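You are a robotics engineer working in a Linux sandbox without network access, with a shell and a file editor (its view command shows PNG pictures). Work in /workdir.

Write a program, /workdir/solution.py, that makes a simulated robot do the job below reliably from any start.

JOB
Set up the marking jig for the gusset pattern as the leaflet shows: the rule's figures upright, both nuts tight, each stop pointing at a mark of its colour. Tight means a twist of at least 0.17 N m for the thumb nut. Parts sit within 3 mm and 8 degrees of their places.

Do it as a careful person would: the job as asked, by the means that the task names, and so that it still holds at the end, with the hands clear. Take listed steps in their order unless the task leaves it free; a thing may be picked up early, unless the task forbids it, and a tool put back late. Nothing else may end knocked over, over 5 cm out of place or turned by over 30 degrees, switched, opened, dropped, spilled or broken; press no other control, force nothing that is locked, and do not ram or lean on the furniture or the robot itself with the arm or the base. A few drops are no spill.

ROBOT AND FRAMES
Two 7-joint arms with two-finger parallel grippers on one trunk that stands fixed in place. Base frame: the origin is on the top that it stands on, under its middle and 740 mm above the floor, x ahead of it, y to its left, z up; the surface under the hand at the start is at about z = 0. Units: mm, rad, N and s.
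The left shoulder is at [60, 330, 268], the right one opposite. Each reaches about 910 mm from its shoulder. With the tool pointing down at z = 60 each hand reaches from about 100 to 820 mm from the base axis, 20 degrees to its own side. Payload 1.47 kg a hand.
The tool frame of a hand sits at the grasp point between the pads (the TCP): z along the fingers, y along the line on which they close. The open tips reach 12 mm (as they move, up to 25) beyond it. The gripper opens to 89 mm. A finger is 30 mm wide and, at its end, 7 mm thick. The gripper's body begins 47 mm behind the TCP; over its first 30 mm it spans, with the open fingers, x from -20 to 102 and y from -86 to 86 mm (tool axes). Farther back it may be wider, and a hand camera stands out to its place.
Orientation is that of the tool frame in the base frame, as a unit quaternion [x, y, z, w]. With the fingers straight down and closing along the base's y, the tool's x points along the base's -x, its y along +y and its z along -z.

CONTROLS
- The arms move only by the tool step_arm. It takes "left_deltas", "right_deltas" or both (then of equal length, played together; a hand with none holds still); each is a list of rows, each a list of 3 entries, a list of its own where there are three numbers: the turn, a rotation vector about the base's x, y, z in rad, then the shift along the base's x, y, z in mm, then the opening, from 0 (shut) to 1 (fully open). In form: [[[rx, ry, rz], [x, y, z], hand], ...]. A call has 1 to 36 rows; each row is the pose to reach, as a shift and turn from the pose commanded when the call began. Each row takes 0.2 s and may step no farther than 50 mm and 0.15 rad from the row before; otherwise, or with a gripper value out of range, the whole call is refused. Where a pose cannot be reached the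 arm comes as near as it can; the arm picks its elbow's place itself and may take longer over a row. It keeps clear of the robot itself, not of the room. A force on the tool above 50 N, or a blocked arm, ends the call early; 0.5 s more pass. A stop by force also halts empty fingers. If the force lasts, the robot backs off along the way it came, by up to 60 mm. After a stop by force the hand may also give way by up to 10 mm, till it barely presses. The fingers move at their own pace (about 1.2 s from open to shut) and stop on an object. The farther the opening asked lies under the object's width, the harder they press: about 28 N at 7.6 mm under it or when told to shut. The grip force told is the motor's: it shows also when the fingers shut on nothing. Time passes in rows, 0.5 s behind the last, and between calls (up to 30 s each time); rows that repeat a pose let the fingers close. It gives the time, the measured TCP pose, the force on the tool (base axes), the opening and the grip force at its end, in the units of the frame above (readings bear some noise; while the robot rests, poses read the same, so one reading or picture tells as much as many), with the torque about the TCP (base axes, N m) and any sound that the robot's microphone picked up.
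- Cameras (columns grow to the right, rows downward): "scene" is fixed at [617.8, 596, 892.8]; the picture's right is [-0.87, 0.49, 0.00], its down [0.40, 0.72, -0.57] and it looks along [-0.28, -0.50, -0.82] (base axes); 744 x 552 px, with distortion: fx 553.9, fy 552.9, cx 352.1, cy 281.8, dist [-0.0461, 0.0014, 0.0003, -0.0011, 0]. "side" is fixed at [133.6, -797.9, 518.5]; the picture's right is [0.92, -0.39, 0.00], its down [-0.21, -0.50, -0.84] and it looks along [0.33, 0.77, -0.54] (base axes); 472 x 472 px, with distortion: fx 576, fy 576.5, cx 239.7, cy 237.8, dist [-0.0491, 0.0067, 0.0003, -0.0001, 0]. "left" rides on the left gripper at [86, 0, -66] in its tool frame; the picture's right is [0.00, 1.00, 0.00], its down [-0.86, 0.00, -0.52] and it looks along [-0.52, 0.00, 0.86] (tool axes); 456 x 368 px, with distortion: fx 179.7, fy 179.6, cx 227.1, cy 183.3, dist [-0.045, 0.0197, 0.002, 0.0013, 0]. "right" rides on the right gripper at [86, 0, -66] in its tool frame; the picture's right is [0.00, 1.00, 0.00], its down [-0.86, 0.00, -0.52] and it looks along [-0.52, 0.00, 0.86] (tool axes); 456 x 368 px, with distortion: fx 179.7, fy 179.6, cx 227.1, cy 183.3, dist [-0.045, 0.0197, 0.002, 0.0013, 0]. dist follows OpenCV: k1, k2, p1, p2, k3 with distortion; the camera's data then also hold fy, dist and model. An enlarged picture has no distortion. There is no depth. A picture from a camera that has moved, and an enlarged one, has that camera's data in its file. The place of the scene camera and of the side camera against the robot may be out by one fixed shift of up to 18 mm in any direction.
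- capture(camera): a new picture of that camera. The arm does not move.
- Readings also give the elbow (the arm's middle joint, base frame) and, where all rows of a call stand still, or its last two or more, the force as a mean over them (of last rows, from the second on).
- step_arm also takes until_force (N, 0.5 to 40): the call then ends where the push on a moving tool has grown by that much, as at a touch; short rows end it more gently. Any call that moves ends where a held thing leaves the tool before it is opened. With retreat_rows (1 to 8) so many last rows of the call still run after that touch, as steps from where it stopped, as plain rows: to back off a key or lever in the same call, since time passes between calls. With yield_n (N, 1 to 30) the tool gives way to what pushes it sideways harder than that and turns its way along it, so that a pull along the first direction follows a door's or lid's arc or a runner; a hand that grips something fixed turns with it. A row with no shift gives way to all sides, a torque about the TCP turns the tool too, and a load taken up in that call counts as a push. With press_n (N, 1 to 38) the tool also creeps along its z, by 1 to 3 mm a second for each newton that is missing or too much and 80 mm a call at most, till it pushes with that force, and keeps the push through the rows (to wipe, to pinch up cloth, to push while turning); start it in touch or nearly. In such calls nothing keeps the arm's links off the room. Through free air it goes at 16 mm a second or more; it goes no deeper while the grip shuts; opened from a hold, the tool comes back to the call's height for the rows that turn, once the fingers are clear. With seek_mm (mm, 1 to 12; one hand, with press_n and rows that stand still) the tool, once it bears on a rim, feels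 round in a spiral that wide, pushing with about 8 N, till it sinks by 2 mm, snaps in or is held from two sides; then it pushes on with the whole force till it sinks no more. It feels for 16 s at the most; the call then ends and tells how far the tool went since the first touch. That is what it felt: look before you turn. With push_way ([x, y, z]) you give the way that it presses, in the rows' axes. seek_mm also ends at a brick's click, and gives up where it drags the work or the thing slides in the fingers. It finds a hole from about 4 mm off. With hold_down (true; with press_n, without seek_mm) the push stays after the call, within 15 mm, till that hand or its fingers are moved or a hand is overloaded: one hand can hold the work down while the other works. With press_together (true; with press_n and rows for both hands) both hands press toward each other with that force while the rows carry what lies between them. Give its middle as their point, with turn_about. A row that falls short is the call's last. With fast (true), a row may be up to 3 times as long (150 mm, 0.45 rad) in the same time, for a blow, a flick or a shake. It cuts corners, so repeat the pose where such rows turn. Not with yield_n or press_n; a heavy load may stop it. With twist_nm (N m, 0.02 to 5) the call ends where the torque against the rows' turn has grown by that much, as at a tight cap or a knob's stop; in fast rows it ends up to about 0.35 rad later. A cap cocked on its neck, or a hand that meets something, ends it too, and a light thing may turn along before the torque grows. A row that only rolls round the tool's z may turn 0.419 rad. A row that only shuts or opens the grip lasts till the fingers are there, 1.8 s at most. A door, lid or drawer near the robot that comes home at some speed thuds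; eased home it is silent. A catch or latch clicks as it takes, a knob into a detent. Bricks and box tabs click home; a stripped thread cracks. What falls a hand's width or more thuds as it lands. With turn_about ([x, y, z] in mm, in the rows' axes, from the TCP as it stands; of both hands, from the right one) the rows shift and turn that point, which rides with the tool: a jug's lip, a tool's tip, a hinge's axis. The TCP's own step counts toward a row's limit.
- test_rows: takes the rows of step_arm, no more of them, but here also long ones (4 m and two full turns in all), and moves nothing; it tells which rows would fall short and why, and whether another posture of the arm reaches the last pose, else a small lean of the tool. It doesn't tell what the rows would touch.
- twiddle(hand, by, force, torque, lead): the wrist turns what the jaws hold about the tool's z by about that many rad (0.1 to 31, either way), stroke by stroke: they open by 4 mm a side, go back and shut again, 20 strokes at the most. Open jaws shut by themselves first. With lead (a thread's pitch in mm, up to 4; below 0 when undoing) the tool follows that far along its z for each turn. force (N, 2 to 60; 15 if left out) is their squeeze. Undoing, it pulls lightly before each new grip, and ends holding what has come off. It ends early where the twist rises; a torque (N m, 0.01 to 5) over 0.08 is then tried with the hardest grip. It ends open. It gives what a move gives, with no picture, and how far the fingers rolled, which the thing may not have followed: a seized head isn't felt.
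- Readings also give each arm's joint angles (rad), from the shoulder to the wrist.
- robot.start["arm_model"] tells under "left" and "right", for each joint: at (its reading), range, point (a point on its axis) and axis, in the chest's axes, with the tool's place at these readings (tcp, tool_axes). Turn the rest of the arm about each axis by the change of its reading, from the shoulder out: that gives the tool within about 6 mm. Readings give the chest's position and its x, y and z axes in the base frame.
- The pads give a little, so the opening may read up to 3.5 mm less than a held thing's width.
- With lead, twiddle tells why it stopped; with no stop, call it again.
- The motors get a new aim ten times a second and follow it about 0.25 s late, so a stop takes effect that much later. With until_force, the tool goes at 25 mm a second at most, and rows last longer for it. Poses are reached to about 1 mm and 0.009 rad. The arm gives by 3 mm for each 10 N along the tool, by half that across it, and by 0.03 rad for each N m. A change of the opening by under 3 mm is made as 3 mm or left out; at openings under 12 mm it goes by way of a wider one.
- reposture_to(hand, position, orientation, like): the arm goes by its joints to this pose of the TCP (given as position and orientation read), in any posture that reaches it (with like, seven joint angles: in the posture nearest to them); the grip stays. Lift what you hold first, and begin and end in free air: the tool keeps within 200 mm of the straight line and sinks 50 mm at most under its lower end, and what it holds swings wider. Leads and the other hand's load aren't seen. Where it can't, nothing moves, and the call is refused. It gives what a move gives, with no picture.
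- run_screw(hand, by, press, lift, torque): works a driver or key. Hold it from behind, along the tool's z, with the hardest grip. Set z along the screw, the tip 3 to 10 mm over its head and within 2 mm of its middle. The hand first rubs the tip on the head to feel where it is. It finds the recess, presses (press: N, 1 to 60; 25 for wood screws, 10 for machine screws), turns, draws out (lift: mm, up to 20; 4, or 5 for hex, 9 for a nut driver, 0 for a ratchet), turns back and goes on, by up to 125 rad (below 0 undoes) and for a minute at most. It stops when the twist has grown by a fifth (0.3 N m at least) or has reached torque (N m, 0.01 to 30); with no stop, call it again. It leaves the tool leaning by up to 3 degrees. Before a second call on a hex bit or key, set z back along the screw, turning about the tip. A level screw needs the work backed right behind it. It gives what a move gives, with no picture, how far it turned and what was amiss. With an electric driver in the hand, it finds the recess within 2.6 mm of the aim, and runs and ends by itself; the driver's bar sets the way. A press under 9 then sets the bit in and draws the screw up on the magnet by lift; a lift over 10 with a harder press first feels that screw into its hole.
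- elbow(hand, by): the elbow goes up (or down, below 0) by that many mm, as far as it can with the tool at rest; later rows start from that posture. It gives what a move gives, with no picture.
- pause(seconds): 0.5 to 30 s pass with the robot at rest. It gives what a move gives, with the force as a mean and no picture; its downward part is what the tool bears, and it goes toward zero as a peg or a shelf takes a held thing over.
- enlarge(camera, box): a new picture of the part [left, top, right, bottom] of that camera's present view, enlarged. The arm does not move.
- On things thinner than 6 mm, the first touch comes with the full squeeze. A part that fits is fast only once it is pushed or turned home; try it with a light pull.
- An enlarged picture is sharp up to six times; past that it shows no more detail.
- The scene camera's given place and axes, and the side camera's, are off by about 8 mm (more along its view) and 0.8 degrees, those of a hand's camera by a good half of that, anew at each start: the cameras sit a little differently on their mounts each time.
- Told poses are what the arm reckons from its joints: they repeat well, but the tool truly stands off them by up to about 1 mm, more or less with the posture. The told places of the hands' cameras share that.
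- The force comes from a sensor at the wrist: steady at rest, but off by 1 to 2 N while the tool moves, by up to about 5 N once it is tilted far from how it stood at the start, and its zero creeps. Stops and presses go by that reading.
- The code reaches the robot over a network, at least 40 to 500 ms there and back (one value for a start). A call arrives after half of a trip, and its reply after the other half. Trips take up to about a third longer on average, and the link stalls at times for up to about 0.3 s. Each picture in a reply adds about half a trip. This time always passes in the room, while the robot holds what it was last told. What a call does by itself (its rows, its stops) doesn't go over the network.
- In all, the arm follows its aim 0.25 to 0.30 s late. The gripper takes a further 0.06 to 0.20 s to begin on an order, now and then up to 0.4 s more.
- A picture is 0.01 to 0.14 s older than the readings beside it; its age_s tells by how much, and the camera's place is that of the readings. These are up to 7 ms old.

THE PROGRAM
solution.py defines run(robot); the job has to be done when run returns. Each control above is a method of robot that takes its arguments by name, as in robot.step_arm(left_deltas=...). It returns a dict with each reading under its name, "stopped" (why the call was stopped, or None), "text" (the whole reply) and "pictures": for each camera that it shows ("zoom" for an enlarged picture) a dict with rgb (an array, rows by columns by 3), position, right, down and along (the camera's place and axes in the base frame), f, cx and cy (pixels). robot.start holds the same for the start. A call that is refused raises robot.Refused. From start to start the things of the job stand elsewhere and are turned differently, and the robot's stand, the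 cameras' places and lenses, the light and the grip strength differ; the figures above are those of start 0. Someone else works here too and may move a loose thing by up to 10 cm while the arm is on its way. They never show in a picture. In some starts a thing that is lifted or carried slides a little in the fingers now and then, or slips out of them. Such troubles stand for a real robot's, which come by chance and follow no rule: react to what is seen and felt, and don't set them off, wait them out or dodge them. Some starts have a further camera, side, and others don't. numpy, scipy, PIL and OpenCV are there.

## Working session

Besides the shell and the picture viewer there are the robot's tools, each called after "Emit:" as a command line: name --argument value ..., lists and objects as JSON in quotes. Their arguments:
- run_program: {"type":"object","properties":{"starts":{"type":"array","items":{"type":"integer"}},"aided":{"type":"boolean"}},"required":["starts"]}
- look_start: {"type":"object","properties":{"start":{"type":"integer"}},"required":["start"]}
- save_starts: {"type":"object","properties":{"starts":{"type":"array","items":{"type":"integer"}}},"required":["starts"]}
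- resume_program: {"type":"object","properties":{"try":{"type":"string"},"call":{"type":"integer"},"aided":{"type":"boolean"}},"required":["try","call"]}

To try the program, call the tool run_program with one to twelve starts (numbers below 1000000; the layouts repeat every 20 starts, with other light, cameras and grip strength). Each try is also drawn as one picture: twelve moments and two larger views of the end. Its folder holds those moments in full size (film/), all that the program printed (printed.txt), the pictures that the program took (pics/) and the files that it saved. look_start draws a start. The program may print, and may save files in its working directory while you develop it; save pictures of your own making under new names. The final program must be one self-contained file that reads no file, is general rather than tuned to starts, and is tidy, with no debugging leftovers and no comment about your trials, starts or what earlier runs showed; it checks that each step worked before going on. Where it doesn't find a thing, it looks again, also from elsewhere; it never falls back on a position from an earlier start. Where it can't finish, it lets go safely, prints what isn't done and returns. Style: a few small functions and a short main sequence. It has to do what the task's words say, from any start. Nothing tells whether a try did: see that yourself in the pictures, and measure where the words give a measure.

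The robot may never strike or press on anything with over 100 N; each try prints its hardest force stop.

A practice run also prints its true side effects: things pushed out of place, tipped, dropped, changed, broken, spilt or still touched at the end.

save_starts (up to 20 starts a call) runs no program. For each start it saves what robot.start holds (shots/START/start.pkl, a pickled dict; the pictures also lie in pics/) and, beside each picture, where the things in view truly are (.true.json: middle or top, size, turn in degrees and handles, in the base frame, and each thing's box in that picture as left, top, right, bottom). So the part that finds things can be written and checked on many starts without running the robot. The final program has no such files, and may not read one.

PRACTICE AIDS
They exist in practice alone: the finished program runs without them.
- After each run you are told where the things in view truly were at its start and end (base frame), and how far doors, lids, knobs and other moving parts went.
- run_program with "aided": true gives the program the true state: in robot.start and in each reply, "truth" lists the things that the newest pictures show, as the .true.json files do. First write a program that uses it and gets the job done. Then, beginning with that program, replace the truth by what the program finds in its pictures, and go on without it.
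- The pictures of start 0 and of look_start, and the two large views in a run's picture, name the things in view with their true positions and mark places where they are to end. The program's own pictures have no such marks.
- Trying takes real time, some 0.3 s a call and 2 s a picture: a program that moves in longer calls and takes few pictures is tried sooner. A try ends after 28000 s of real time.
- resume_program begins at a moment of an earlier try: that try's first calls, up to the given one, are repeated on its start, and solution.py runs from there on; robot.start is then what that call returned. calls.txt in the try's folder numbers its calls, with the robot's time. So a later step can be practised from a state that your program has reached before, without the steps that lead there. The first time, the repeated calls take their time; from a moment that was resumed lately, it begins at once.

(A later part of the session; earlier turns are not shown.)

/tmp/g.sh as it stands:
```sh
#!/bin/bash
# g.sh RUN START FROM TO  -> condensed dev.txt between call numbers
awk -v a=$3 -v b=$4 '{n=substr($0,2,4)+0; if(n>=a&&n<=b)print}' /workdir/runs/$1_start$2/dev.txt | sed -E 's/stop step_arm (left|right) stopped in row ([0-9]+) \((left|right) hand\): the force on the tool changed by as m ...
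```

```bash
cd /workdir; cat src/h_work.py
```

```text
# ---------------------------------------------------------------- moving a part

def offset(kind, T, goal, height_share=0.6):
    """How far the farthest corner of a part lies from where it would be at the goal; height counts less."""
    corners = kind.shape.corners * (Z if kind.likeness > 2 else 1)
    misses = [apply(T, corners) - apply(goal @ turn, corners) for turn in kind.turns[:2]]
    return norm(np.array(misses) * (1, 1, height_share), axis=2).max(1).min()


def scaled(kind, spread):
    """The spread of a small part's pose as it is for this kind: the longer it is, the less it can be turned."""
    return np.array(spread) * np.repeat((1, min(1, 50 / kind.shape.radius)), 3)


def look_at(bench, arm, part, spread, views=()):
    """Take one more picture of a part that lies about where it is expected, and correct its pose."""
    views, others = [*views, arm.zoom(part.centre, 1.15 * part.shape.radius + 8)], bench.beside(part)
    merit, T = refit(part.kind, part.pose, views, others, scaled(part.kind, spread))
    merit = min(merit, match(part.kind, T, views[-1:], others))
    if merit < 0.55 or better_twin(part.kind, T, views, others, 5) is not None:
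        bench.forget(part)
        raise Trouble(f"the {part.kind.name} does not lie as expected")
    part.pose = T
    return views


def reach_for(bench, arm, part, grasp_pose):
    """Bring the open fingers around the part, looking twice on the way."""
    expected, spread = part.pose, (2, 2, 1.5, 1, 1, 3)
    travel(bench, arm, lookout(part.pose @ grasp_pose))
    views = look_at(bench, arm, part, spread)
    if arm.feel(backed(part.pose @ grasp_pose, 35), 10) > 3:
        raise Trouble(f"something is in the way of the {part.kind.name}")
    look_at(bench, arm, part, spread, views)
    distance, angle = gap(part.pose, expected)
    if distance > 6 or angle > 8:
        raise Trouble(f"the {part.kind.name} has moved")
    if arm.feel(part.pose @ grasp_pose, 2.5, 4) > 3:
        raise Trouble(f"the fingers don't get around the {part.kind.name}")


def take(bench, leg):
    """Grip the part and lift it."""
    arm, part, grasp = leg.arm, leg.take.part, leg.grasp
    part.pose = leg.take.pose
    reach_for(bench, arm, part, grasp.pose)
    if part.kind.bite and lean_of(grasp.pose) > 20:  # the pads' corners have to come right down beside the strip
        arm.feel(lifted(arm.pose, -4), 0.7, 2)
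    arm.clamp(grasp.width - part.kind.squeeze)
    if not arm.grips(grasp.width):
        raise Trouble(f"the fingers missed the {part.kind.name}")
    arm.part, arm.hold = part, inv(arm.pose) @ part.pose
    arm.hold[1, 3] = inv(grasp.pose)[1, 3]
    if arm.feel(lifted(arm.pose, RISE), 5, 12) > 5 or not arm.grips(grasp.width):
        raise Trouble(f"the {part.kind.name} did not come up")


def aim(bench, leg):
    """See how the part sits in the fingers and where the jig lies; returns the tool's pose with the part at its end."""
    arm, part, kind = leg.arm, leg.take.part, leg.take.part.kind
    part.pose = arm.pose @ arm.hold
    views = [arm.zoom(part.centre, 1.15 * part.shape.radius + 12)]
    merit, T = 0, arm.pose @ arm.hold
    for spread in ((2, 0.5, 2, 1, 2, 1), (8, 0.5, 6, 1.5, 14, 1.5)):
        if merit < 0.7:
            found = refit(kind, arm.pose @ arm.hold, views, bench.beside(part), scaled(kind, spread), arm.pose)
            merit, T = found if found[0] > merit + 0.04 else (merit, T)
    if not arm.grips(leg.grasp.width) or (merit < 0.5 and leg.give.place is not None):
        raise Trouble(f"the {kind.name} has slipped")
    if merit >= 0.5:
        part.pose, arm.hold = T, inv(arm.pose) @ T
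    if leg.give.place is None:
        return leg.give.pose @ inv(arm.hold)
    if not kind.bite:
        views.append(arm.zoom(apply(bench.jig.pose, leg.give.place[:3, 3]), 130))
    follow_jig(bench, views)
    return bench.jig.pose @ leg.give.place @ inv(arm.hold)


def line_up(bench, leg, height):
    """Hold the part this high right over its end; returns the tool's pose with the part there."""
    arm, part = leg.arm, leg.take.part
    for look in range(4):
        goal = aim(bench, leg)
        if look and offset(part.kind, part.pose, lifted(goal @ arm.hold, height), 0.2) < 0.8:
            break
        if Space(bench.things(part)).clearance(leg.grasp.hand, lifted(goal, 1.3 * leg.give.slack), 1) < -1.5:
            raise Trouble(f"the {part.kind.name} has slid too far in the fingers")
        arm.feel(lifted(goal, height))
    return goal


def lower(arm, goal, slack):
    """Lower the hand to within the slack of the goal's height; after a touch, go on from where it has given way to."""
    for force in (4, 6, 9):
        if arm.feel(goal, 1.5, force) < slack:
            return True
        goal = lifted(arm.pose, goal[2, 3] - arm.pose[2, 3])
    return False


def true_up(arm, goal):
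    """Slide a part that stands free sideways till the hand is within a millimetre of the goal."""
    for _ in range(4):
        arm.settle()
        miss = (goal - arm.pose)[:3, 3] * (1, 1, 0)
        if norm(miss) < 0.9:
            break
        arm.play([shifted(arm.pose, 0.8 * miss)])


def deliver(bench, leg):
    """Carry the part over its end, line it up, and lower it till it or a finger touches."""
    arm, part, kind = leg.arm, leg.take.part, leg.take.part.kind
    entry, release, play = (0, -5, 6.5) if leg.give.place is None else (kind.entry, kind.release, 3)
    travel(bench, arm, lifted(leg.give.pose @ inv(arm.hold), kind.entry + HOVER))
    for _ in range(3):
        goal = line_up(bench, leg, max(entry, leg.give.slack) + 6)
        down = lower(arm, lifted(goal, release), leg.give.slack + play - release)
        if not down and entry and not kind.bite and arm.grips(leg.grasp.width):
            arm.seek()
            down = arm.pose[2, 3] < goal[2, 3] + 3
        if down:
            if leg.give.place is not None and not entry:
                true_up(arm, goal)
            part.pose = goal @ arm.hold
            return
        arm.feel(lifted(goal, entry + 12), 5, 12)
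    raise Trouble(f"the {kind.name} does not go in")


def let_go(arm, opening):
    arm.part = None
    arm.grip(opening)
    start = arm.pose
    arm.feel(backed(start, 35), 5, 10)
    arm.play(rows_between(arm.pose, lookout(start), 25))


def put_back(bench, leg):
    """After trouble: lower what the hand still holds where it came from, let go, and have the part looked for."""
    arm, part = leg.arm, leg.take.part
    if arm.part and arm.grips(leg.grasp.width):
        with contextlib.suppress(Trouble):
            if gap(arm.pose @ arm.hold, leg.take.pose)[0] > 15:
                travel(bench, arm, lifted(leg.take.pose @ inv(arm.hold), RISE))
        arm.feel(lifted(arm.pose, -arm.pose[2, 3]), 3, 4)
    if arm.part:
        part.pose = arm.pose @ arm.hold
        part.pose[2, 3] = min(part.pose[2, 3], 25)
    let_go(arm, leg.grasp.opening)
    bench.forget(part)


def move(bench, leg):
    """Do one leg and see where the part has come to lie, a strip from all sides. A stance that fails is noted."""
    part = leg.take.part
    for step, stance in ((take, leg.take), (deliver, leg.give)):
        try:
            step(bench, leg)
        except Trouble:
            bench.setbacks.append((leg.arm, stance))
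            put_back(bench, leg)
            raise
    let_go(leg.arm, leg.grasp.opening)
    part.moves += 1
    if part.kind.bite:
        bench.forget(part)
    else:
        look_at(bench, leg.arm, part, (1.5, 1.5, 1, 2, 2, 2))


def nudge(bench, kind):
    """Push a part of this kind that no grasp reaches into more room, and have it looked for."""
    arm, part, start, shift = plan_push(bench, kind)
    travel(bench, arm, lookout(start))
    if arm.feel(backed(start, 35), 10) < 3 and arm.feel(start, 2.5, 4) < 3:
        arm.feel(shifted(start, shift), 2.5, 5)
        arm.play([shifted(arm.pose, -0.1 * shift)])
        part.pose = shifted(part.pose, (arm.pose - start)[:3, 3])
    let_go(arm, 0)
    bench.forget(part)


def put_in_place(bench, kind, place):
    """Bring a part of this kind to its place, given in the jig's frame, and return it."""
    for _ in range(8):
        if bench.hints or not bench.loose(kind):
            search(bench)
        for part in bench.parts:
            if part.kind is kind and offset(kind, part.pose, bench.jig.pose @ place) < kind.leeway:
                part.place, bench.setbacks = place, []
                return part
        if not bench.loose(kind):
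            raise Trouble(f"the {kind.name} was not found")
        leg = plan_move(bench, kind, place)
        if not leg:
            nudge(bench, kind)
            continue
        try:
            move(bench, leg)
        except JigMoved:
            raise
        except Trouble as trouble:
            print(f"Trying again: {trouble}.")
    raise Trouble(f"the {kind.name} could not be fitted")


# ---------------------------------------------------------------- the nuts

STUD_THREAD, TIGHT = 6, 0.17


def plan_strokes(bench, nut):
    """An arm, the grasp with which its strokes on the nut begin, and how far it is free to roll from there."""
    space = Space(bench.things(nut))
    grasps = np.array([pointing_down(0, 0, fingertip(24) - 2.5) @ turn for turn in NUT.turns])
    arms = sorted(bench.arms, key=lambda arm: arm.distance_to(nut.centre) + 200 * arm.parked)
    for steps, arm in itertools.product((10, 6, 4, 2), arms):
        costs = [strain(arm, T, space) + 9 * (space.clearance(hand_shape(38), T, 3) < 3) for T in nut.pose @ grasps]
        for cost, k in sorted((np.roll(costs, -k)[:steps + 1].max(), k) for k in range(len(grasps))):
            if cost < 2.5:
                make_way(bench, arm)
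                arm.asked, stroke = 36, nut.pose @ np.roll(grasps, -k, 0)[:steps + 1]
                if way_to(bench, arm, lookout(stroke[0]), stroke):
                    return arm, grasps[k], steps * 2 * np.pi / len(grasps)
    raise Trouble("no hand has room to turn the nut")


def screw_on(bench, x):
    """Set a nut on the stud at this x, screw it down until the twist rises, and give it one more hard stroke."""
    nut = put_in_place(bench, NUT, flat(x, 23, 23 + STUD_THREAD))
    nut.pose, seat = bench.jig.pose @ nut.place, lifted(nut.place, -STUD_THREAD)
    arm, grasp_pose, sweep = plan_strokes(bench, nut)
    travel(bench, arm, lookout(nut.pose @ grasp_pose))
    for distance in (35, 0):
        follow_jig(bench, [arm.zoom(nut.centre, 130)])
        if arm.feel(backed(nut.pose @ grasp_pose, distance), 5, 4) > 2.5:
            let_go(arm, 36)
            bench.forget(nut)
            raise Trouble("the fingers don't get around the nut")
    start = arm.pose
    firm = any(arm.stroke(start, sweep, TIGHT) for _ in range(int(2 * np.pi * (STUD_THREAD + 2) / sweep)))
    arm.stroke(start, min(sweep, 0.7), 0.28)
    let_go(arm, 36)
    follow_jig(bench, [arm.zoom(nut.centre, 130)])
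    nut.pose = bench.jig.pose @ seat
    look_at(bench, arm, nut, (0.5, 0.5, 3, 1, 1, 1))
    if not firm or offset(NUT, nut.pose, bench.jig.pose @ seat, 1) > 4:
        bench.forget(nut)
        raise Trouble("a nut is not tight")
    nut.place = seat


# ---------------------------------------------------------------- the job

def lay_pattern(bench):
    """Fit the pattern; returns for each kind of stop the slots (their x in the jig) that face its marks."""
    pattern = put_in_place(bench, PATTERN, flat(0, -23, 20))
    arm = min(bench.arms, key=lambda arm: arm.distance_to(pattern.centre) + 200 * arm.parked)
    views = []
    for turn in (0, 90, -90, 45):
        look_from(bench, arm, pattern.centre, 260, turn)
        views += [arm.zoom(apply(pattern.pose, (x, 20, 2)), 85) for x in (-65, 65)]
        T = fit(pattern.shape, pattern.pose, views, (2, 2, 0.5, 0.1, 0.1, 0.5), bench.beside(pattern))
        slots = {kind: SLOTS[marks_seen(kind.colours, apply(T, PATTERN.marks), views) > 0.45] for kind in STOPS}
        if all(len(slots[kind]) == kind.count for kind in STOPS):
            return slots
    bench.forget(pattern)
    raise Trouble("the pattern's marks could not be read")


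def disturbed(bench):
    """Look over the jig from two sides; returns the parts that have left their places."""
    found = []
    for side in (-1, 1):
        parts = [part for part in bench.parts if part.place is not None and part.kind not in (RULE, PATTERN, NUT)
                 and side * (part.place[0, 3] - 1) > 0]
        middle = apply(bench.jig.pose, (90 * side, 0, 20))
        arm, shots = min(bench.arms, key=lambda arm: arm.distance_to(middle) + 200 * arm.parked), []
        for turn in (-70, 70):
            look_from(bench, arm, middle, 280, turn)
            shots.append([arm.zoom(middle, 150)] + [arm.zoom(p.centre, 1.15 * p.shape.radius + 15) for p in parts])
        wide_views, *close_views = map(list, zip(*shots))
        follow_jig(bench, wide_views)
        for part, views in zip(parts, close_views):
            merit, T = refit(part.kind, part.pose, views, bench.beside(part), (1.5, 1.5, 1, 2, 2, 2))
            turned_round = better_twin(part.kind, T, views, bench.beside(part), 5) is not None
            if merit < 0.55 or turned_round or offset(part.kind, T, part.pose) > part.kind.leeway:
                found.append(part)
    return found


def recheck(bench):
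    """See that all parts are still in their places, and put back those that aren't."""
    for _ in range(2):
        strays = disturbed(bench)
        for part in strays:
            bench.forget(part)
            persist(bench, put_in_place, part.kind, part.place)
        if not strays:
            break


def persist(bench, step, *arguments):
    """Do a step of the job; after trouble, take stock anew and try again."""
    for attempt in range(4):
        try:
            if attempt or not bench.trays:
                take_stock(bench, attempt)
            return step(bench, *arguments)
        except Trouble as trouble:
            if attempt == 3:
                raise
            print(f"Looking again: {trouble}.")


def assemble(bench):
    """The leaflet's steps, in its order."""
    persist(bench, put_in_place, RULE, flat(0, 23, 20))
    for x in (-168, 168):
        persist(bench, screw_on, x)
    persist(bench, put_in_place, FENCE, flat(-165, -40, 20))
    for kind, slots in persist(bench, lay_pattern).items():
        for x in slots:
            persist(bench, put_in_place, kind, flat(x, 52, 20))
    persist(bench, put_in_place, SQUARE, flat(38, -20.2, 22))
    for x in (-85, 108):
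        persist(bench, put_in_place, WEIGHT, flat(x, -27, 22))
    persist(bench, put_in_place, PENCIL, flat(172, -45, 6))
    persist(bench, recheck)


def run(robot):
    bench = Bench(robot)
    try:
        assemble(bench)
        print("The jig is set up.")
    except Trouble as trouble:
        undone = [kind.name for kind in KINDS if bench.loose(kind) or kind in bench.missing()]
        print(f"Not done: {trouble}. Still to be fitted: {', '.join(undone) or 'nothing'}.")
    for arm in bench.arms:
        with contextlib.suppress(Trouble):
            park(bench, arm)
```

```bash
cd /workdir; cat src/e_arm.py; cat src/z_dev.py
```

```text
# ---------------------------------------------------------------- one arm

OPEN = 88.8
DOWN = pose(turn=(0, np.pi, 0))


class Trouble(Exception):
    """A step did not go as planned."""


class JigMoved(Trouble):
    """The jig has to be found anew."""


def pointing_down(x, y, z, yaw=0.0):
    return flat(x, y, z, yaw) @ DOWN


def twist_between(A, B):
    """The part of the turn from A to B that is a roll about the tool's z."""
    x, y, z, w = Rotation.from_matrix(A[:3, :3].T @ B[:3, :3]).as_quat(canonical=True)
    return 2 * np.arctan2(z, w)


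def other_way_round(twist):
    return twist - np.copysign(2 * np.pi, twist)


def between(A, B, twist, part):
    """The pose part of the way from A to B, with this much roll in all."""
    swing = turn_between(A @ flat(0, 0, 0, twist), B)
    T = pose(turn=swing * part) @ A @ flat(0, 0, 0, twist * part)
    T[:3, 3] = A[:3, 3] + part * (B[:3, 3] - A[:3, 3])
    return T


def rows_between(A, B, stride, twist=None):
    """Poses that lead straight from A to B, at most a stride apart."""
    twist = twist_between(A, B) if twist is None else twist
    swing = norm(turn_between(A @ flat(0, 0, 0, twist), B))
    n = int(np.ceil(max(gap(A, B)[0] / stride, (abs(twist) + swing) / 0.145, 1)))
    return [between(A, B, twist, k / n) for k in range(1, n + 1)]


class Chain:
    """Kinematics of one arm."""

    def __init__(self, start, side):
        model = start["arm_model"][side]
        chest = pose(start["chest position"])
        self.at, self.range = np.array(model["at"]), np.array(model["range"])
        self.points, self.axes = apply(chest, model["point"]), unit(np.array(model["axis"]))
        self.tool = chest @ frame(model["tcp"], *unit(np.array(model["tool_axes"][1:])))
        self.shoulder, self.sense = self.points[0], np.sign(self.axes[0, 2])

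    def forward(self, q):
        """The tool's pose, and a point and the direction of each joint's axis."""
        T, points, axes = np.eye(4), [], []
        for point, axis, angle in zip(self.points, self.axes, q - self.at):
            points.append(T[:3, :3] @ point + T[:3, 3])
            axes.append(T[:3, :3] @ axis)
            joint = pose(turn=axis * angle)
            joint[:3, 3] = point - joint[:3, :3] @ point
            T = T @ joint
        return T @ self.tool, np.array(points), np.array(axes)

    def solve(self, goal):
        """Joints that reach the goal with the elbow up, or None if it is out of reach."""
        wrist = apply(goal, (0, 0, -250)) - self.shoulder
        if not 180 < norm(wrist) < 720:
            return None
        q = np.array([self.sense * np.arctan2(wrist[1], wrist[0]), 0.1, 0, 1.8, 0, 1.2, 0])
        q[6] = self.sense * twist_between(self.forward(q)[0], goal)
        for _ in range(30):
            T, points, axes = self.forward(q)
            miss = np.r_[(goal[:3, 3] - T[:3, 3]) / 300, turn_between(T, goal)]
            J = np.vstack([np.cross(axes, T[:3, 3] - points).T / 300, axes.T])
            rise = np.r_[np.cross(axes[:3], points[3] - points[:3])[:, 2] / 400, 0, 0, 0, 0] - 0.1 * q * np.eye(7)[2]
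            swing = rise - inv(J.T @ J + 1e-6 * np.eye(7)) @ J.T @ J @ rise
            step = J.T @ inv(J @ J.T + 1e-3 * np.eye(6)) @ miss + swing
            q = q + step * min(1, 0.5 / (abs(step).max() + 1e-9))
            q[:6] = np.clip(q[:6], self.range[:6, 0] + 0.1, self.range[:6, 1] - 0.1)
            if abs(step).max() < 3e-3:
                break
        q[6] = (q[6] + np.pi) % (2 * np.pi) - np.pi
        return q if norm(miss) < 0.01 else None

    def twist_to(self, q, goal):
        """The roll that leads from these joints to the goal without passing the wrist's stop."""
        start, end = self.forward(q)[0], self.solve(goal)
        short = twist_between(start, goal)
        halfway = start if end is None else self.forward((q + end) / 2)[0]
        return min(short, other_way_round(short), key=lambda twist: gap(between(start, goal, twist, 0.5), halfway)[1])


class Arm:
    """Moves one hand to poses in the base frame and takes its pictures."""

    def __init__(self, robot, side):
        self.robot, self.side, self.reply = robot, side, robot.start
        self.chain = Chain(robot.start, side)
        self.outward = np.sign(self.chain.shoulder[1])
        self.home = np.array([340, 230 * self.outward, 260])
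        self.lens, self.mount, self.grey = robot.start["pictures"][side], MOUNT, None
        self.pose, self.asked, self.parked = self.measured(), OPEN, False
        self.camera_offset = (told_camera(self.lens) @ inv(MOUNT))[:3, 3] - self.pose[:3, 3]
        self.part, self.hold = None, None

    def ask(self, control, **arguments):
        try:
            return getattr(self.robot, control)(**arguments)
        except self.robot.Refused as refusal:
            raise Trouble(f"the robot refused: {refusal}") from refusal

    def reading(self, name):
        return np.array(self.reply[f"{self.side}_{name}"])

    @property
    def opening(self):
        return float(self.reading("width"))

    def measured(self):
        return pose(self.reading("position"), Rotation.from_quat(self.reading("orientation")).as_rotvec())

    def distance_to(self, points):
        return norm(points[..., :2] - self.chain.shoulder[:2], axis=-1)

    def wrist(self, tool):
        """The frame of the wrist's housing, which stands out toward the shoulder."""
        inward = (self.chain.shoulder - tool[:3, 3]) * (1, 1, 0)
        return frame(tool[:3, 3], unit(np.cross(tool[:3, 2], inward)), tool[:3, 2])

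    def reposture(self, goal, joints):
        """Go to the goal by the joints, in the posture that comes nearest to these."""
        position, orientation = goal[:3, 3].tolist(), Rotation.from_matrix(goal[:3, :3]).as_quat().tolist()
        with contextlib.suppress(Trouble):
            self.ask("reposture_to", hand=self.side, position=position, orientation=orientation, like=list(joints))
        self.settle()

    def go_home(self):
        """Rise above all that is on the bench and unwind the arm there."""
        home = pointing_down(*self.home[:2], 330, np.pi)
        self.feel(lifted(self.pose, max(0, home[2, 3] - self.pose[2, 3])), 10, 10)
        if self.pose[2, 3] > 200:
            self.reposture(home, self.chain.solve(home).tolist())

    def raise_elbow(self):
        with contextlib.suppress(Trouble):
            self.ask("elbow", hand=self.side, by=300)
        self.parked = False
        self.settle()

    def settle(self):
        self.reply = self.ask("pause", seconds=0.5)
        self.pose = self.measured()

    def deltas(self, poses):
        """The rows for these poses; their turns run on past half a circle."""
        rows, turn = [], np.zeros(3)
        for T in poses:
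            short = turn_between(self.pose, T)
            turn = short + 2 * np.pi * unit(short) * round((turn - short) @ unit(short) / (2 * np.pi))
            rows.append([turn.tolist(), (T[:3, 3] - self.pose[:3, 3]).tolist(), self.asked / OPEN])
        return {f"{self.side}_deltas": rows}

    def can_play(self, poses):
        every = -(-len(poses) // 36)
        with contextlib.suppress(Trouble):
            verdict = self.ask("test_rows", **self.deltas(poses[::-every][::-1]))
            return f"{self.side} hand would fall short" not in verdict
        return False

    def play(self, poses, **options):
        """Go through the poses, one a row. False if the call was stopped or fell short."""
        self.parked = False
        for start in range(0, len(poses), 36):
            batch = poses[start:start + 36]
            self.reply = self.ask("step_arm", **self.deltas(batch), **options)
            self.pose = batch[-1]
            distance, angle = gap(self.pose, self.measured())
            if self.reply["stopped"] or distance > 4 or angle > 2:
                self.settle()
                return False
        return True

    def feel(self, goal, stride=5.0, force=5.0):
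        """Go straight to the goal, but stop at a touch. Returns how far short of it the tool ends."""
        self.play(rows_between(self.pose, goal, stride), until_force=force)
        return gap(self.pose, goal)[0]

    def seek(self):
        """Feel around for the hole on whose rim the held part stands, and push the part into it."""
        self.play([self.pose], press_n=8, seek_mm=4, push_way=[0, 0, -1])
        self.settle()

    def grip(self, opening):
        self.asked = float(np.clip(opening, 0, OPEN))
        self.play([self.pose])

    def clamp(self, opening):
        """Shut to this opening, and a little more if the fingers then press only weakly."""
        self.grip(opening)
        if self.reading("gripper_force") < 10:
            self.grip(opening - 3)

    def grips(self, width):
        return width - 3.8 < self.opening < width + 2 and self.reading("gripper_force") > 5

    def stroke(self, start, by, torque):
        """Roll back to the start, grip and screw on. True if the twist rose to the torque."""
        self.play(rows_between(self.pose, start, 5))
        self.reply = self.ask("twiddle", hand=self.side, by=float(by), lead=1.0, torque=torque)
        stopped, self.asked = self.reply["stopped"], self.opening
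        self.settle()
        return "twist" in (stopped or "")

    def picture(self, box):
        picture = self.ask("enlarge", camera=self.side, box=[float(b) for b in box])["pictures"]["zoom"]
        self.pose = shifted(told_camera(picture) @ inv(MOUNT), -self.camera_offset)
        return View(picture, self.pose, self.mount, self.opening, self.grey)

    def zoom(self, point, radius):
        """An enlarged picture of what lies within the radius of a point."""
        local = apply(inv(self.pose @ self.mount), point)
        size = np.array(self.lens["rgb"].shape[1::-1])
        half = size * np.clip(self.lens["f"] * radius * norm(local) / local[2] ** 2 / size[1], 1 / 12, 0.47)
        middle = np.clip((self.lens["cx"], self.lens["cy"]) + self.lens["f"] * local[:2] / local[2], half, size - half)
        return self.picture([*(middle - half), *(middle + half)])

    def tiles(self):
        """Four enlarged pictures that cover the camera's view."""
        size = np.array(self.lens["rgb"].shape[1::-1])
        corners = itertools.product((0.01, 0.47), (0.01, 0.25))
        return [self.picture([*(size * corner), *(size * np.add(corner, 0.52))]) for corner in corners]




# ================================================================ DEV ONLY
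import pickle as _pk, time as _tm, traceback as _tb
_F = open("dev.txt", "w", buffering=1); _LOG = []; _S = {"n": 0, "t": 0, "truth": [], "bench": None}
def _say(*a): print(f"[{_S['n']:4d} {_S['t']:6.0f}]", *a, file=_F)
class _Spy:
    def __init__(s, r): s.r, s.start, s.Refused = r, r.start, r.Refused
    def __getattr__(s, name):
        def call(**k):
            _S["n"] += 1
            try: r = getattr(s.r, name)(**k)
            except s.r.Refused as e: _say("REFUSED", name, str(e)[:200]); raise
            _S["t"] = r.get("time_s", _S["t"])
            if r.get("truth"): _S["truth"] = r["truth"]
            side = k.get("hand") or ("left" if "left_deltas" in k else "right")
            if r.get("stopped") or r.get("sound") or r.get("sounds"):
                _say("   stop", name, side, str(r.get("stopped"))[:110], r.get(side + "_position"), r.get(side + "_contact_force"), r.get("sound") or r.get("sounds") or "")
            if name == "test_rows":
                for key in r:
                    if "fall short" in key: _say("   test", key[:5], len(k[side + "_deltas"]), str(r[key])[:130])
            return r
        return call
def _p(T): return f"{T[:3, 3].round(1)} yaw{np.degrees(yaw_of(T)):.1f} up{np.degrees(np.arccos(T[2, 2].clip(-1, 1))):.1f}"
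def _tr(kind, T):
    c = apply(T, kind.shape.centre); w = kind.name.split()
    ts = [t for t in _S["truth"] if all(x in t["name"] for x in w)]
    if not ts: return ""
    t = min(ts, key=lambda t: norm(c - t["centre"])); e = c - t["centre"]
    return f"| err {e.round(1)} tyaw {t['yaw']} ttilt {t.get('tilt')}" if norm(e) < 30 else "| no truth near"
def _vs(views): return [dict(id=v.id, f=v.f, centre=v.centre, tool=v.tool, mount=v.mount, opening=v.opening, grey=v.grey) for v in views]
def _os(others): return [(o.kind.name if o.kind else [k for k, v in globals().items() if v is o.shape][0], o.pose) for o in others]
def _wrap(name, after=None, before=None, owner=None):
    f = getattr(owner, name) if owner else globals()[name]
    def g(*a, **k):
        if before: before(*a, **k)
        t = _tm.process_time()
        try: r = f(*a, **k)
        except Trouble as e:
            if not getattr(e, "said", 0): e.said = 1; _say("TROUBLE in", name, e)
            raise
        if after: after(r, _tm.process_time() - t, *a, **k)
        return r
    setattr(owner, name, g) if owner else globals().__setitem__(name, g)
_wrap("picture", lambda v, dt, *a: setattr(v, "id", _S["n"]), owner=Arm)
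_depth = [0]
def _refit(r, dt, kind, T, views, others, spread, axes=None):
    if _depth[0]: return
    _LOG.append(("refit", _S["n"], kind.name, T, _vs(views), _os(others), spread, axes, r))
    _say(f"   see {kind.name} m{r[0]:.2f} d{(r[1][:3, 3] - T[:3, 3]).round(1)} a{gap(T, r[1])[1]:.1f} {_p(r[1])}", _tr(kind, r[1]))
_wrap("refit", _refit)
def _locate(r, dt, kind, place, views, others, hint=None):
    _depth[0] = 0; _LOG.append(("locate", _S["n"], kind.name, place, _vs(views), _os(others), hint, r))
    _say(f"   locate {kind.name} at {place.round()} m{r[0]:.2f} {_p(r[1])} {dt:.1f}s", _tr(kind, r[1]))
_wrap("locate", _locate, lambda *a: _depth.__setitem__(0, 1))
def _leg(leg, dt, *a):
    if not leg: return _say("NO LEG", a[1].name, f"{dt:.1f}s")
    g = leg.grasp
    _say(f"LEG {leg.take.part.kind.name} {leg.arm.side} from {_p(leg.take.pose)} w{g.width:.1f}/{g.opening:.0f} gc{g.cost:.1f} lean{lean_of(leg.take.pose @ g.pose):.0f}>{lean_of(leg.give.pose @ g.pose):.0f} str {leg.take.strain(leg.arm):.1f} {leg.give.strain(leg.arm):.1f} tight {leg.take.tightness(g):.1f} {leg.give.tightness(g):.1f}", "SEAT" if leg.give.place is not None else "REST", _p(leg.give.pose), f"{dt:.1f}s")
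_wrap("plan_move", _leg)
_wrap("plan_push", lambda r, dt, *a: _say("PUSH", r[0].side, _p(r[1].pose), _p(r[2]), r[3].round()))
_wrap("go_home", lambda r, dt, arm: _say("HOME", arm.side, _p(arm.pose)), owner=Arm)
def _state(b): return [(o.kind.name if o.kind else None, o.pose, o.place) for o in b.things()]
_wrap("choose_leg", None, lambda b, *a: _LOG.append(("state", _S["n"], _state(b), b.top)))
_wrap("feel", lambda r, dt, arm, goal, *a: r > 0.01 and _say(f"   feel short {r:.1f} at {arm.pose[:3, 3].round(1)} F{arm.reading('contact_force')}"), owner=Arm)
_wrap("play", lambda r, dt, arm, poses, **k: not r and not k and _say(f"   PLAY failed {arm.side} {np.round(gap(arm.pose, poses[-1]), 1)} q{arm.reading('joint angles').round(2)}"), owner=Arm)
_wrap("grip", lambda r, dt, arm, w: _say(f"   grip {w:.1f} -> {arm.opening} {arm.reading('gripper_force')}N F{arm.reading('contact_force')} at {arm.pose[:3, 3].round(1)} q{arm.reading('joint angles').round(1)}"), owner=Arm)
_wrap("raise_elbow", lambda r, dt, arm: _say(f"   elbow {arm.side} q{arm.reading('joint angles').round(1)} {arm.reading('elbow')}"), owner=Arm)
_wrap("stroke", lambda r, dt, arm, *a: _say(f"   stroke {a[1]:.1f} {r} {arm.pose[:3, 3].round(1)}"), owner=Arm)
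_wrap("set_camera", lambda r, dt, b, arm, *a: _say("camera", arm.side, r, _p(b.jig.pose), (inv(MOUNT) @ arm.mount)[:3, 3].round(1)))
_wrap("seek", lambda r, dt, arm: _say(f"   SEEK {arm.pose[:3, 3].round(1)} F{arm.reading('contact_force')}"), owner=Arm)
_wrap("true_up", lambda r, dt, arm, goal: _say(f"   trued {(arm.pose - goal)[:3, 3].round(1)}"))
_wrap("resurvey", lambda r, dt, b, *a: _say("RESURVEY", _p(b.jig.pose), [_p(t.pose) for t in b.trays]))
_wrap("move_jig", None, lambda b, T: _say(f"   jig d{(T[:3, 3] - b.jig.pose[:3, 3]).round(1)} a{gap(T, b.jig.pose)[1]:.2f}"), owner=Bench)
_wrap("search", lambda r, dt, b, *a: _say("searched; missing", [k.name for k in b.missing()], "leaflet", _p(b.leaflet.pose), "trays", [_p(t.pose) for t in b.trays]))
_wrap("put_in_place", lambda r, dt, b, kind, place: _say(f"PLACED {kind.name} off {offset(kind, r.pose, b.jig.pose @ place):.1f}"))
_wrap("lay_pattern", lambda r, dt, b: _say("marks", {k.name: (v / 25.4 + 6).round() for k, v in r.items()}))
_wrap("plan_strokes", lambda r, dt, *a: _say("STROKES", r[0].side, round(r[2], 2)))
_wrap("disturbed", lambda r, dt, b: _say("disturbed", [p.kind.name for p in r]))
for _n in ("take", "deliver", "move", "screw_on", "go", "look_from", "survey", "recheck", "take_stock"): _wrap(_n)
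_run = run
def run(robot):
    _LOG.append(("start", {k: v for k, v in robot.start.items() if k not in ("truth",)}))
    try: _run(_Spy(robot))
    except Exception: _say(_tb.format_exc()); raise
    finally: _pk.dump(_LOG, open("log.pkl", "wb"))
```

```bash
cd /workdir; /tmp/g.sh 032 85 0 3000 | grep -c . ; /tmp/g.sh 032 85 0 3000 | cut -c1-220 | sed -n 1,400p | grep -v "^\[[0-9 ]*\] \(see\|jig\|grip\|camera\|test\)" | head -150
```

```text
436
[17 39] elbow right q[-0.3 -0.5 -0.4 2.3 -0.2 1.3 0.2] [-34. -321.1 550. ]
[33 75] PLAY failed right [4.5 0.3] q[-0.26 -0.22 0.89 2.19 0.2 1.1 -0.88]
[33 75] TROUBLE in go the right hand was stopped on its way
[45 102] elbow left q[-0.3 -0.5 -0.5 2.3 -0.2 1.3 0.2] [-35. 323.1 549.8]
[84 159] locate rule at [369. 356. 23.] m0.87 [368.6 357.3 21.3] yaw-2.5 up0.0 3.3s | err [-0.4 -0.7 -0.2] tyaw -3.0 tt 0
[84 159] locate pattern at [372. 434. 22.] m0.85 [370.9 435.1 21.2] yaw-2.5 up0.0 3.3s | err [-1.1 0.1 0.2] tyaw -3.0 tt 0
[84 159] locate pencil at [256. 300. 61.] m0.81 [256.1 302.1 6.3] yaw-11.5 up0.0 7.1s | err [0.1 0.1 -0.7] tyaw -93.0 tt 0
[84 159] locate fence at [343. 297. 20.] m0.96 [345.9 298.1 21.6] yaw87.6 up0.0 1.4s | err [-0.1 0.1 0.5] tyaw -93.0 tt 0
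[84 159] locate weight at [428. 310. 20.] m0.33 [429.9 336.9 29.2] yaw-92.1 up106.9 3.7s 
[84 159] locate yellow stop at [428. 310. 20.] m0.61 [432. 306.1 8.2] yaw133.9 up26.5 9.6s 
[84 159] locate nut at [428. 310. 20.] m0.93 [429.4 307.9 8.6] yaw14.5 up9.0 0.9s | err [0.1 -0.1 0.5] tyaw 73.0 tt 11
[84 159] locate weight at [505. 278. 20.] m0.22 [511.6 289. 20.7] yaw-124.0 up90.0 3.4s 
[84 159] locate yellow stop at [505. 278. 20.] m0.56 [501.1 281.3 25.7] yaw61.7 up140.1 10.3s 
[84 159] locate nut at [505. 278. 20.] m0.89 [508.1 277.9 7.4] yaw-179.9 up0.0 0.9s 
[90 205] elbow right q[-0.3 -0.5 -0.4 2.3 -0.2 1.3 0.2] [-34.1 -321.9 550. ]
[129 238] locate try square at [311. -329. 20.] m0.85 [314. -347.3 8.3] yaw13.9 up0.0 1.9s | err [0.1 -0.4 0.6] tyaw 14.0 tt 0
[129 238] locate weight at [347. -412. 20.] m0.92 [348.4 -412.7 7.4] yaw-2.7 up0.0 1.0s | err [0.4 -1.7 0.5] tyaw 86.0 tt 0
[129 238] locate weight at [216. -309. 20.] m0.86 [216.5 -308.7 8.2] yaw29.7 up0.0 7.0s | err [1.5 -0.7 1.4] tyaw 50.0 tt 0
[129 238] locate yellow stop at [484. -243. 20.] m0.89 [488.7 -241. 17.1] yaw10.9 up41.1 1.5s | err [1.1 -0.9 -1. ] tyaw 11.0 tt 42
[129 238] locate yellow stop at [410. -369. 20.] m0.90 [406.2 -367.2 21.3] yaw-79.1 up0.0 1.2s | err [0.7 -1.1 0.2] tyaw -79.0 tt 0
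[129 238] locate red stop at [441. -409. 20.] m0.89 [447.7 -406.1 15.3] yaw-170.1 up90.0 1.2s | err [-0. -1.5 0.3] tyaw -170.0 tt 90
[129 238] locate red stop at [443. -282. 20.] m0.88 [438.6 -283. 18.9] yaw-85.1 up0.0 1.6s | err [1.1 -1.4 -0.2] tyaw -85.0 tt 0
[129 238] locate red stop at [401. -318. 20.] m0.92 [397.1 -318.1 21.3] yaw-79.7 up0.0 1.2s | err [0.6 -0.9 0.2] tyaw -79.0 tt 0
[129 238] locate blue stop at [547. -382. 20.] m0.81 [552.7 -382.5 20.7] yaw33.6 up180.0 8.2s | err [0.2 -1.7 0.8] tyaw 34.0 tt 180
[129 238] locate blue stop at [417. -242. 20.] m0.88 [413.9 -242.8 18.8] yaw-44.6 up0.0 1.2s | err [0.7 -1. -0.3] tyaw -45.0 tt 0
[129 238] searched; missing [] leaflet [560.1 -22. 0. ] yaw-2.0 up0.0 trays ['[3.696e+02 3.753e+02 2.000e-01] yaw-2.6 up0.0', '[364.5 -349.6 0. ] yaw10.5 up0.0']
[135 286] elbow left q[-0.3 -0.5 -0.5 2.3 -0.2 1.3 0.2] [-34. 324. 549.8]
[137 286] LEG rule left from [368.6 357.3 21.3] yaw-2.5 up0.0 w30.0/41 gc0.0 lean0>0 str 0.5 0.1 tight 0.3 0.8 SEAT [422.9 19.5 20. ] yaw-90.0 up0.0 0.2s
[156 323] touch r6 [423.8, 19.4, 52.8] [0.4, 0.2, -0.7] 
[157 325] feel short 7.5 at [423.8 19.3 53.1] F[0.1 0.2 -1. ]
[173 352] locate rule at [423. 19. 21.] m0.88 [422.9 19.2 19.7] yaw-90.0 up0.0 2.7s | err [-0.1 -0.8 -0.8] tyaw -90.0 tt 0
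[173 352] searched; missing [] leaflet [560.1 -22. 0. ] yaw-2.0 up0.0 trays ['[3.696e+02 3.753e+02 2.000e-01] yaw-2.6 up0.0', '[364.5 -349.6 0. ] yaw10.5 up0.0']
[173 352] PLACED rule off 0.2
[175 352] LEG nut left from [429.4 307.9 8.6] yaw-75.5 up9.0 w24.0/35 gc0.1 lean9>0 str 0.0 0.0 tight 0.3 0.0 SEAT [422.9 187.3 28.8] yaw75.0 up0.0 2.8s
[191 397] touch r10 [423.4, 189.2, 58.1] [-0.1, 0.4, 0.2] 
[192 399] feel short 2.1 at [423.4 189.2 58.1] F[0. 0.2 0.1]
[196 405] PLACED nut off 0.7
[197 405] STROKES left 2.62
[206 434] stroke 2.6 False [423. 187.4 51.5]
[209 449] stroke 2.6 False [423.2 187.9 52.2]
[212 464] stroke 2.6 False [423.1 188.1 51. ]
[215 479] stroke 2.6 False [423. 188.2 52.1]
[218 494] stroke 2.6 False [423.1 188.2 51.8]
[221 509] stroke 2.6 False [423.1 188.8 52.4]
[224 525] stroke 2.6 False [423. 188.1 51.3]
[227 540] stroke 2.6 False [423.1 187.7 52. ]
[230 555] stroke 2.6 False [422.9 187.8 51.7]
[233 570] stroke 2.6 False [422.9 188.1 51.4]
[236 586] stroke 2.6 False [423. 187.5 52.2]
[239 601] stroke 2.6 False [423. 188.7 52.6]
[242 616] stroke 2.6 False [422.9 188.1 51.3]
[245 631] stroke 2.6 False [422.9 187.7 51.7]
[247 651] stop twiddle left the twist at the wrist rose to the torque asked for [423.0, 187.7, 51.4] [0.1, 0.1, 0.2] 
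[248 653] stroke 2.6 True [423. 187.7 51.4]
[251 666] stroke 0.7 False [423.1 187.9 51.7]
[258 672] LEG nut left from [508.1 277.9 7.4] yaw120.1 up0.0 w24.0/35 gc0.7 lean0>0 str 0.0 0.0 tight 0.3 0.0 SEAT [422.7 -148.6 29.6] yaw45.0 up0.1 1.2s
[274 709] touch r10 [423.2, -148.0, 61.4] [0.1, 0.1, 0.5] 
[275 710] feel short 2.2 at [423.2 -148. 61.4] F[0.1 -0.1 0.4]
[279 716] PLACED nut off 0.7
[280 716] STROKES left 2.62
[289 745] stroke 2.6 False [423.1 -148.2 51.3]
[292 760] stroke 2.6 False [423.4 -148.1 51.4]
[295 775] stroke 2.6 False [423.3 -148.4 51.9]
[298 791] stroke 2.6 False [423.1 -148.5 51.3]
[301 807] stroke 2.6 False [423. -148.5 51.1]
[304 822] stroke 2.6 False [423.7 -147.6 51.7]
[307 838] stroke 2.6 False [423.6 -147.9 51.1]
[310 853] stroke 2.6 False [423.5 -148. 51.4]
[313 868] stroke 2.6 False [423.6 -147.8 51.2]
[316 884] stroke 2.6 False [423. -148.7 52.2]
[319 899] stroke 2.6 False [423.1 -148.1 50.9]
[322 914] stroke 2.6 False [423. -148.4 51.3]
[325 930] stroke 2.6 False [423.2 -147.9 51.5]
[328 945] stroke 2.6 False [423.1 -148.4 51.5]
[330 966] stop twiddle left the twist at the wrist rose to the torque asked for [423.6, -148.5, 51.6] [0.1, 0.2, 0.2] 
[331 967] stroke 2.6 True [423.6 -148.5 51.6]
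[334 987] stroke 0.7 False [424.2 -148.1 51.3]
[345 1009] elbow right q[-0.4 -0.5 -0.4 2.3 -0.2 1.3 0.2] [-27.9 -314. 552. ]
[347 1009] LEG fence right from [345.9 298.1 21.6] yaw-92.4 up0.0 w55.5/66 gc0.6 lean0>0 str 0.3 0.1 tight 0.3 0.0 SEAT [360.4 184.4 19.7] yaw-90.0 up0.0 2.0s
[366 1049] touch r14 [360.9, 183.2, 44.9] [1.4, -0.1, 0.1] 
[367 1051] feel short 3.0 at [360.9 183.2 44.9] F[1.1 -2.1 1. ]
[371 1056] PLACED fence off 0.5
[377 1071] elbow left q[-0.3 -0.5 -0.5 2.3 -0.2 1.3 0.2] [-35.9 322.9 549.9]
[379 1071] LEG pattern left from [370.9 435.1 21.2] yaw-2.5 up0.0 w58.0/69 gc0.0 lean0>0 str 0.3 0.1 tight 0.3 0.4 SEAT [378.5 19.6 20.8] yaw-90.2 up0.0 0.1s
[398 1108] touch r8 [377.3, 20.8, 44.5] [-0.3, 0.4, 1.0] 
[399 1110] feel short 8.1 at [377.3 20.8 44.5] F[-0.3 0.6 0.7]
[414 1135] locate pattern at [377. 20. 21.] m0.90 [377.2 20.6 20.5] yaw-90.1 up0.9 2.3s | err [0.2 0.6 0.5] tyaw -90.0 tt 0
[414 1135] searched; missing [] leaflet [560.1 -22. 0. ] yaw-2.0 up0.0 trays ['[3.696e+02 3.753e+02 2.000e-01] yaw-2.6 up0.0', '[364.5 -349.6 0. ] yaw10.5 up0.0']
[414 1135] PLACED pattern off 2.1
[418 1144] marks {'red stop': array([1., 4., 7.]), 'yellow stop': array([2., 9.]), 'blue stop': array([6., 11.])}
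[424 1161] elbow right q[-0.3 -0.5 -0.4 2.3 -0.2 1.3 0.2] [-34. -322. 549.9]
[426 1161] LEG red stop right from [438.6 -283. 18.9] yaw-85.1 up0.0 w19.5/30 gc0.4 lean0>0 str 0.1 0.1 tight 0.3 0.0 SEAT [451.9 146.3 19.8] yaw-90.0 up0.0 3.7s
[446 1205] PLACED red stop off 0.5
[448 1205] LEG red stop right from [397.1 -318.1 21.3] yaw-79.7 up0.0 w15.6/27 gc0.4 lean0>0 str 0.1 0.0 tight 0.3 0.0 SEAT [453.3 70.1 20.6] yaw-90.2 up0.0 2.1s
[453 1220] feel short 4.1 at [400. -317.9 85.3] F[0.9 0.3 0. ]
[453 1220] TROUBLE in take something is in the way of the red stop
[467 1249] PLAY failed right [4.5 0.3] q[0.84 -0.61 -0.7 2.59 -0.43 1.08 -1.68]
[467 1249] TROUBLE in go the right hand was stopped on its way
[471 1251] locate red stop at [393. -318. 25.] m0.93 [397.4 -318.1 21.1] yaw-79.9 up0.0 1.4s | err [1. -0.9 0. ] tyaw -79.0 tt 0
[471 1251] searched; missing [] leaflet [560.1 -22. 0. ] yaw-2.0 up0.0 trays ['[3.696e+02 3.753e+02 2.000e-01] yaw-2.6 up0.0', '[364.8 -349.5 -0. ] yaw10.5 up0.0']
[473 1251] LEG red stop right from [397.4 -318.1 21.1] yaw-79.9 up0.0 w19.5/30 gc0.4 lean0>0 str 0.1 0.0 tight 0.3 0.0 SEAT [453.3 70.1 20.6] yaw-90.2 up0.0 1.8s
[493 1297] PLACED red stop off 0.6
[495 1297] LEG red stop right from [447.7 -406.1 15.3] yaw-170.1 up90.0 w19.5/30 gc1.9 lean50>40 str 1.9 0.0 tight 0.3 0.0 REST [244. -44.5 12. ] yaw180.0 up0.0 6.5s
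[500 1317] feel short 5.5 at [400.6 -436. 62.6] F[1.1 0.5 -0.3]
[500 1317] TROUBLE in take something is in the way of the red stop
[515 1346] locate red stop at [444. -402. 16.] m0.91 [448.2 -405.3 14.8] yaw-90.6 up90.0 1.0s | err [1.5 -0.8 -0.2] tyaw -130.0 tt 90
[515 1346] searched; missing [] leaflet [560.1 -22. 0. ] yaw-2.0 up0.0 trays ['[3.696e+02 3.753e+02 2.000e-01] yaw-2.6 up0.0', '[3.649e+02 -3.489e+02 -1.000e-01] yaw10.5 up0.1']
[517 1346] LEG red stop right from [448.2 -405.3 14.8] yaw-90.6 up90.0 w19.5/30 gc1.6 lean40>50 str 0.3 0.6 tight 1.7 0.0 REST [500.1 -477.7 12. ] yaw60.0 up0.0 4.8s
[531 1393] feel short 4.4 at [484.9 -501.2 42.8] F[0.5 0.5 -0.3]
[534 1397] feel short 5.3 at [484.1 -502.6 44.5] F[0.7 0.3 -0.3]
[536 1400] touch r7 [484.4, -502.9, 38.3] [0.6, 0.2, 0.1] 
[537 1402] feel short 4.5 at [484.4 -502.8 38.3] F[0.7 0.3 -0.1]
[543 1407] LEG red stop right from [499.8 -477.9 12.1] yaw60.0 up0.3 w19.5/30 gc0.4 lean0>0 str 0.1 0.0 tight 0.3 0.0 SEAT [453.3 -5.6 20.5] yaw-90.1 up0.1 1.0s
[546 1420] PLAY failed right [4.7 0.2] q[0.13 0.06 -0.47 2.18 0.04 0.91 1.73]
[546 1420] TROUBLE in go the right hand was stopped on its way
[561 1444] locate red stop at [504. -480. 16.] m0.94 [497.8 -480.2 11.5] yaw60.3 up0.0 0.9s | err [0.8 -0.4 -0.6] tyaw 60.0 tt 0
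[561 1444] searched; missing [] leaflet [560.1 -22. 0. ] yaw-2.0 up0.0 trays ['[3.696e+02 3.753e+02 2.000e-01] yaw-2.6 up0.0', '[3.649e+02 -3.489e+02 -1.000e-01] yaw10.5 up0.1']
[563 1444] LEG red stop right from [497.8 -480.2 11.5] yaw60.3 up0.0 w19.5/30 gc0.4 lean0>0 str 0.0 0.3 tight 0.3 0.0 SEAT [453.3 -5.6 20.5] yaw-90.1 up0.1 1.0s
[568 1460] feel short 4.1 at [495. -482.3 84.6] F[0.3 -0.1 0.1]
[568 1460] TROUBLE in take something is in the way of the red stop
[583 1489] locate red stop at [502. -482. 16.] m0.94 [497.9 -480.2 11.8] yaw60.7 up0.0 1.0s | err [0.9 -0.4 -0.3] tyaw 60.0 tt 0
[583 1489] searched; missing [] leaflet [560.1 -22. 0. ] yaw-2.0 up0.0 trays ['[3.696e+02 3.753e+02 2.000e-01] yaw-2.6 up0.0', '[3.649e+02 -3.489e+02 -1.000e-01] yaw10.5 up0.1']
[585 1489] LEG red stop right from [497.9 -480.2 11.8] yaw60.7 up0.0 w15.6/27 gc0.4 lean0>0 str 0.0 0.3 tight 0.3 0.0 SEAT [453.3 -5.6 20.5] yaw-90.1 up0.1 1.0s
[605 1538] PLACED red stop off 0.5
[607 1538] LEG yellow stop right from [406.2 -367.2 21.3] yaw-79.1 up0.0 w19.5/30 gc0.5 lean0>0 str 0.1 0.0 tight 0.3 0.0 SEAT [453.4 120.4 20. ] yaw-90.2 up0.1 2.8s
[623 1576] touch r13 [452.3, 113.5, 59.3] [0.2, -0.3, 0.3] 
[624 1577] feel short 2.8 at [452.3 113.5 59.3] F[0.3 -0.3 0. ]
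[628 1583] PLACED yellow stop off 0.8
[634 1600] elbow left q[-0.3 -0.5 -0.4 2.3 -0.2 1.3 0.2] [-34. 322.1 550.1]
[636 1600] LEG yellow stop left from [488.7 -241. 17.1] yaw10.9 up41.1 w19.5/30 gc1.2 lean31>10 str 0.1 0.1 tight 0.3 0.0 SEAT [453.2 -56.4 20.9] yaw-90.1 up0.2 1.8s
[658 1645] touch r14 [452.6, -74.4, 54.6] [-0.9, 1.3, 1.3] 
[659 1646] feel short 1.7 at [452.7 -74.4 54.6] F[-0.8 0.9 1. ]
[663 1652] PLACED yellow stop off 0.1
[665 1652] LEG blue stop left from [413.9 -242.8 18.8] yaw-44.6 up0.0 w19.5/30 gc0.5 lean0>0 str 0.0 0.0 tight 0.3 0.0 SEAT [452.2 19.7 19.7] yaw-89.9 up0.1 2.6s
[681 1689] touch r8 [453.0, 25.1, 68.3] [0.2, 1.3, 0.6] 
[682 1690] feel short 11.5 at [453.1 25.1 68.4] F[0.2 1.2 0.5]
[683 1693] touch r8 [452.6, 25.5, 57.7] [0.2, 1.4, 0.5] 
[684 1695] feel short 1.0 at [452.6 25.5 57.7] F[-0.2 1.2 0.4]
[688 1701] PLACED blue stop off 0.5
[694 1734] elbow right q[-0.3 -0.5 -0.4 2.3 -0.2 1.3 0.2] [-35.1 -322.9 549.9]
[696 1734] LEG blue stop right from [552.7 -382.5 20.7] yaw33.6 up180.0 w15.6/27 gc1.5 lean10>10 str 0.1 0.1 tight 0.3 0.0 REST [244. -35.5 19.8] yaw180.0 up180.0 15.1s
[710 1768] touch r7 [242.7, -31.9, 38.3] [0.1, 0.0, 0.3] 
[711 1769] feel short 5.5 at [242.7 -31.9 38.3] F[0.2 0.1 0.1]
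[721 1799] elbow left q[-0.3 -0.5 -0.5 2.3 -0.2 1.3 0.2] [-35. 325. 549.9]
[723 1799] LEG blue stop left from [244.2 -35.7 19.9] yaw179.5 up179.6 w15.6/27 gc1.6 lean40>50 str 0.1 0.6 tight 1.0 0.0 REST [287.4 -98. 9.8] yaw120.0 up90.0 8.6s
[737 1836] touch r9 [297.6, -91.9, 28.3] [3.5, 4.8, -1.3] 
[738 1837] feel short 5.8 at [297.5 -91.9 28.3] F[3.3 4.8 -1.8]
[744 1843] LEG blue stop left from [286.7 -98.4 9.9] yaw120.1 up89.9 w15.6/27 gc1.6 lean30>60 str 0.0 0.9 tight 2.2 0.1 SEAT [452.3 -107.4 20.2] yaw-90.0 up0.1 1.2s
[764 1887] PLACED blue stop off 0.9
[766 1887] LEG try square left from [314. -347.3 8.3] yaw13.9 up0.0 w13.2/24 gc0.1 lean0>0 str 0.8 0.0 tight 0.3 0.0 SEAT [380.4 -17.9 22.2] yaw-89.9 up0.1 1.4s
```

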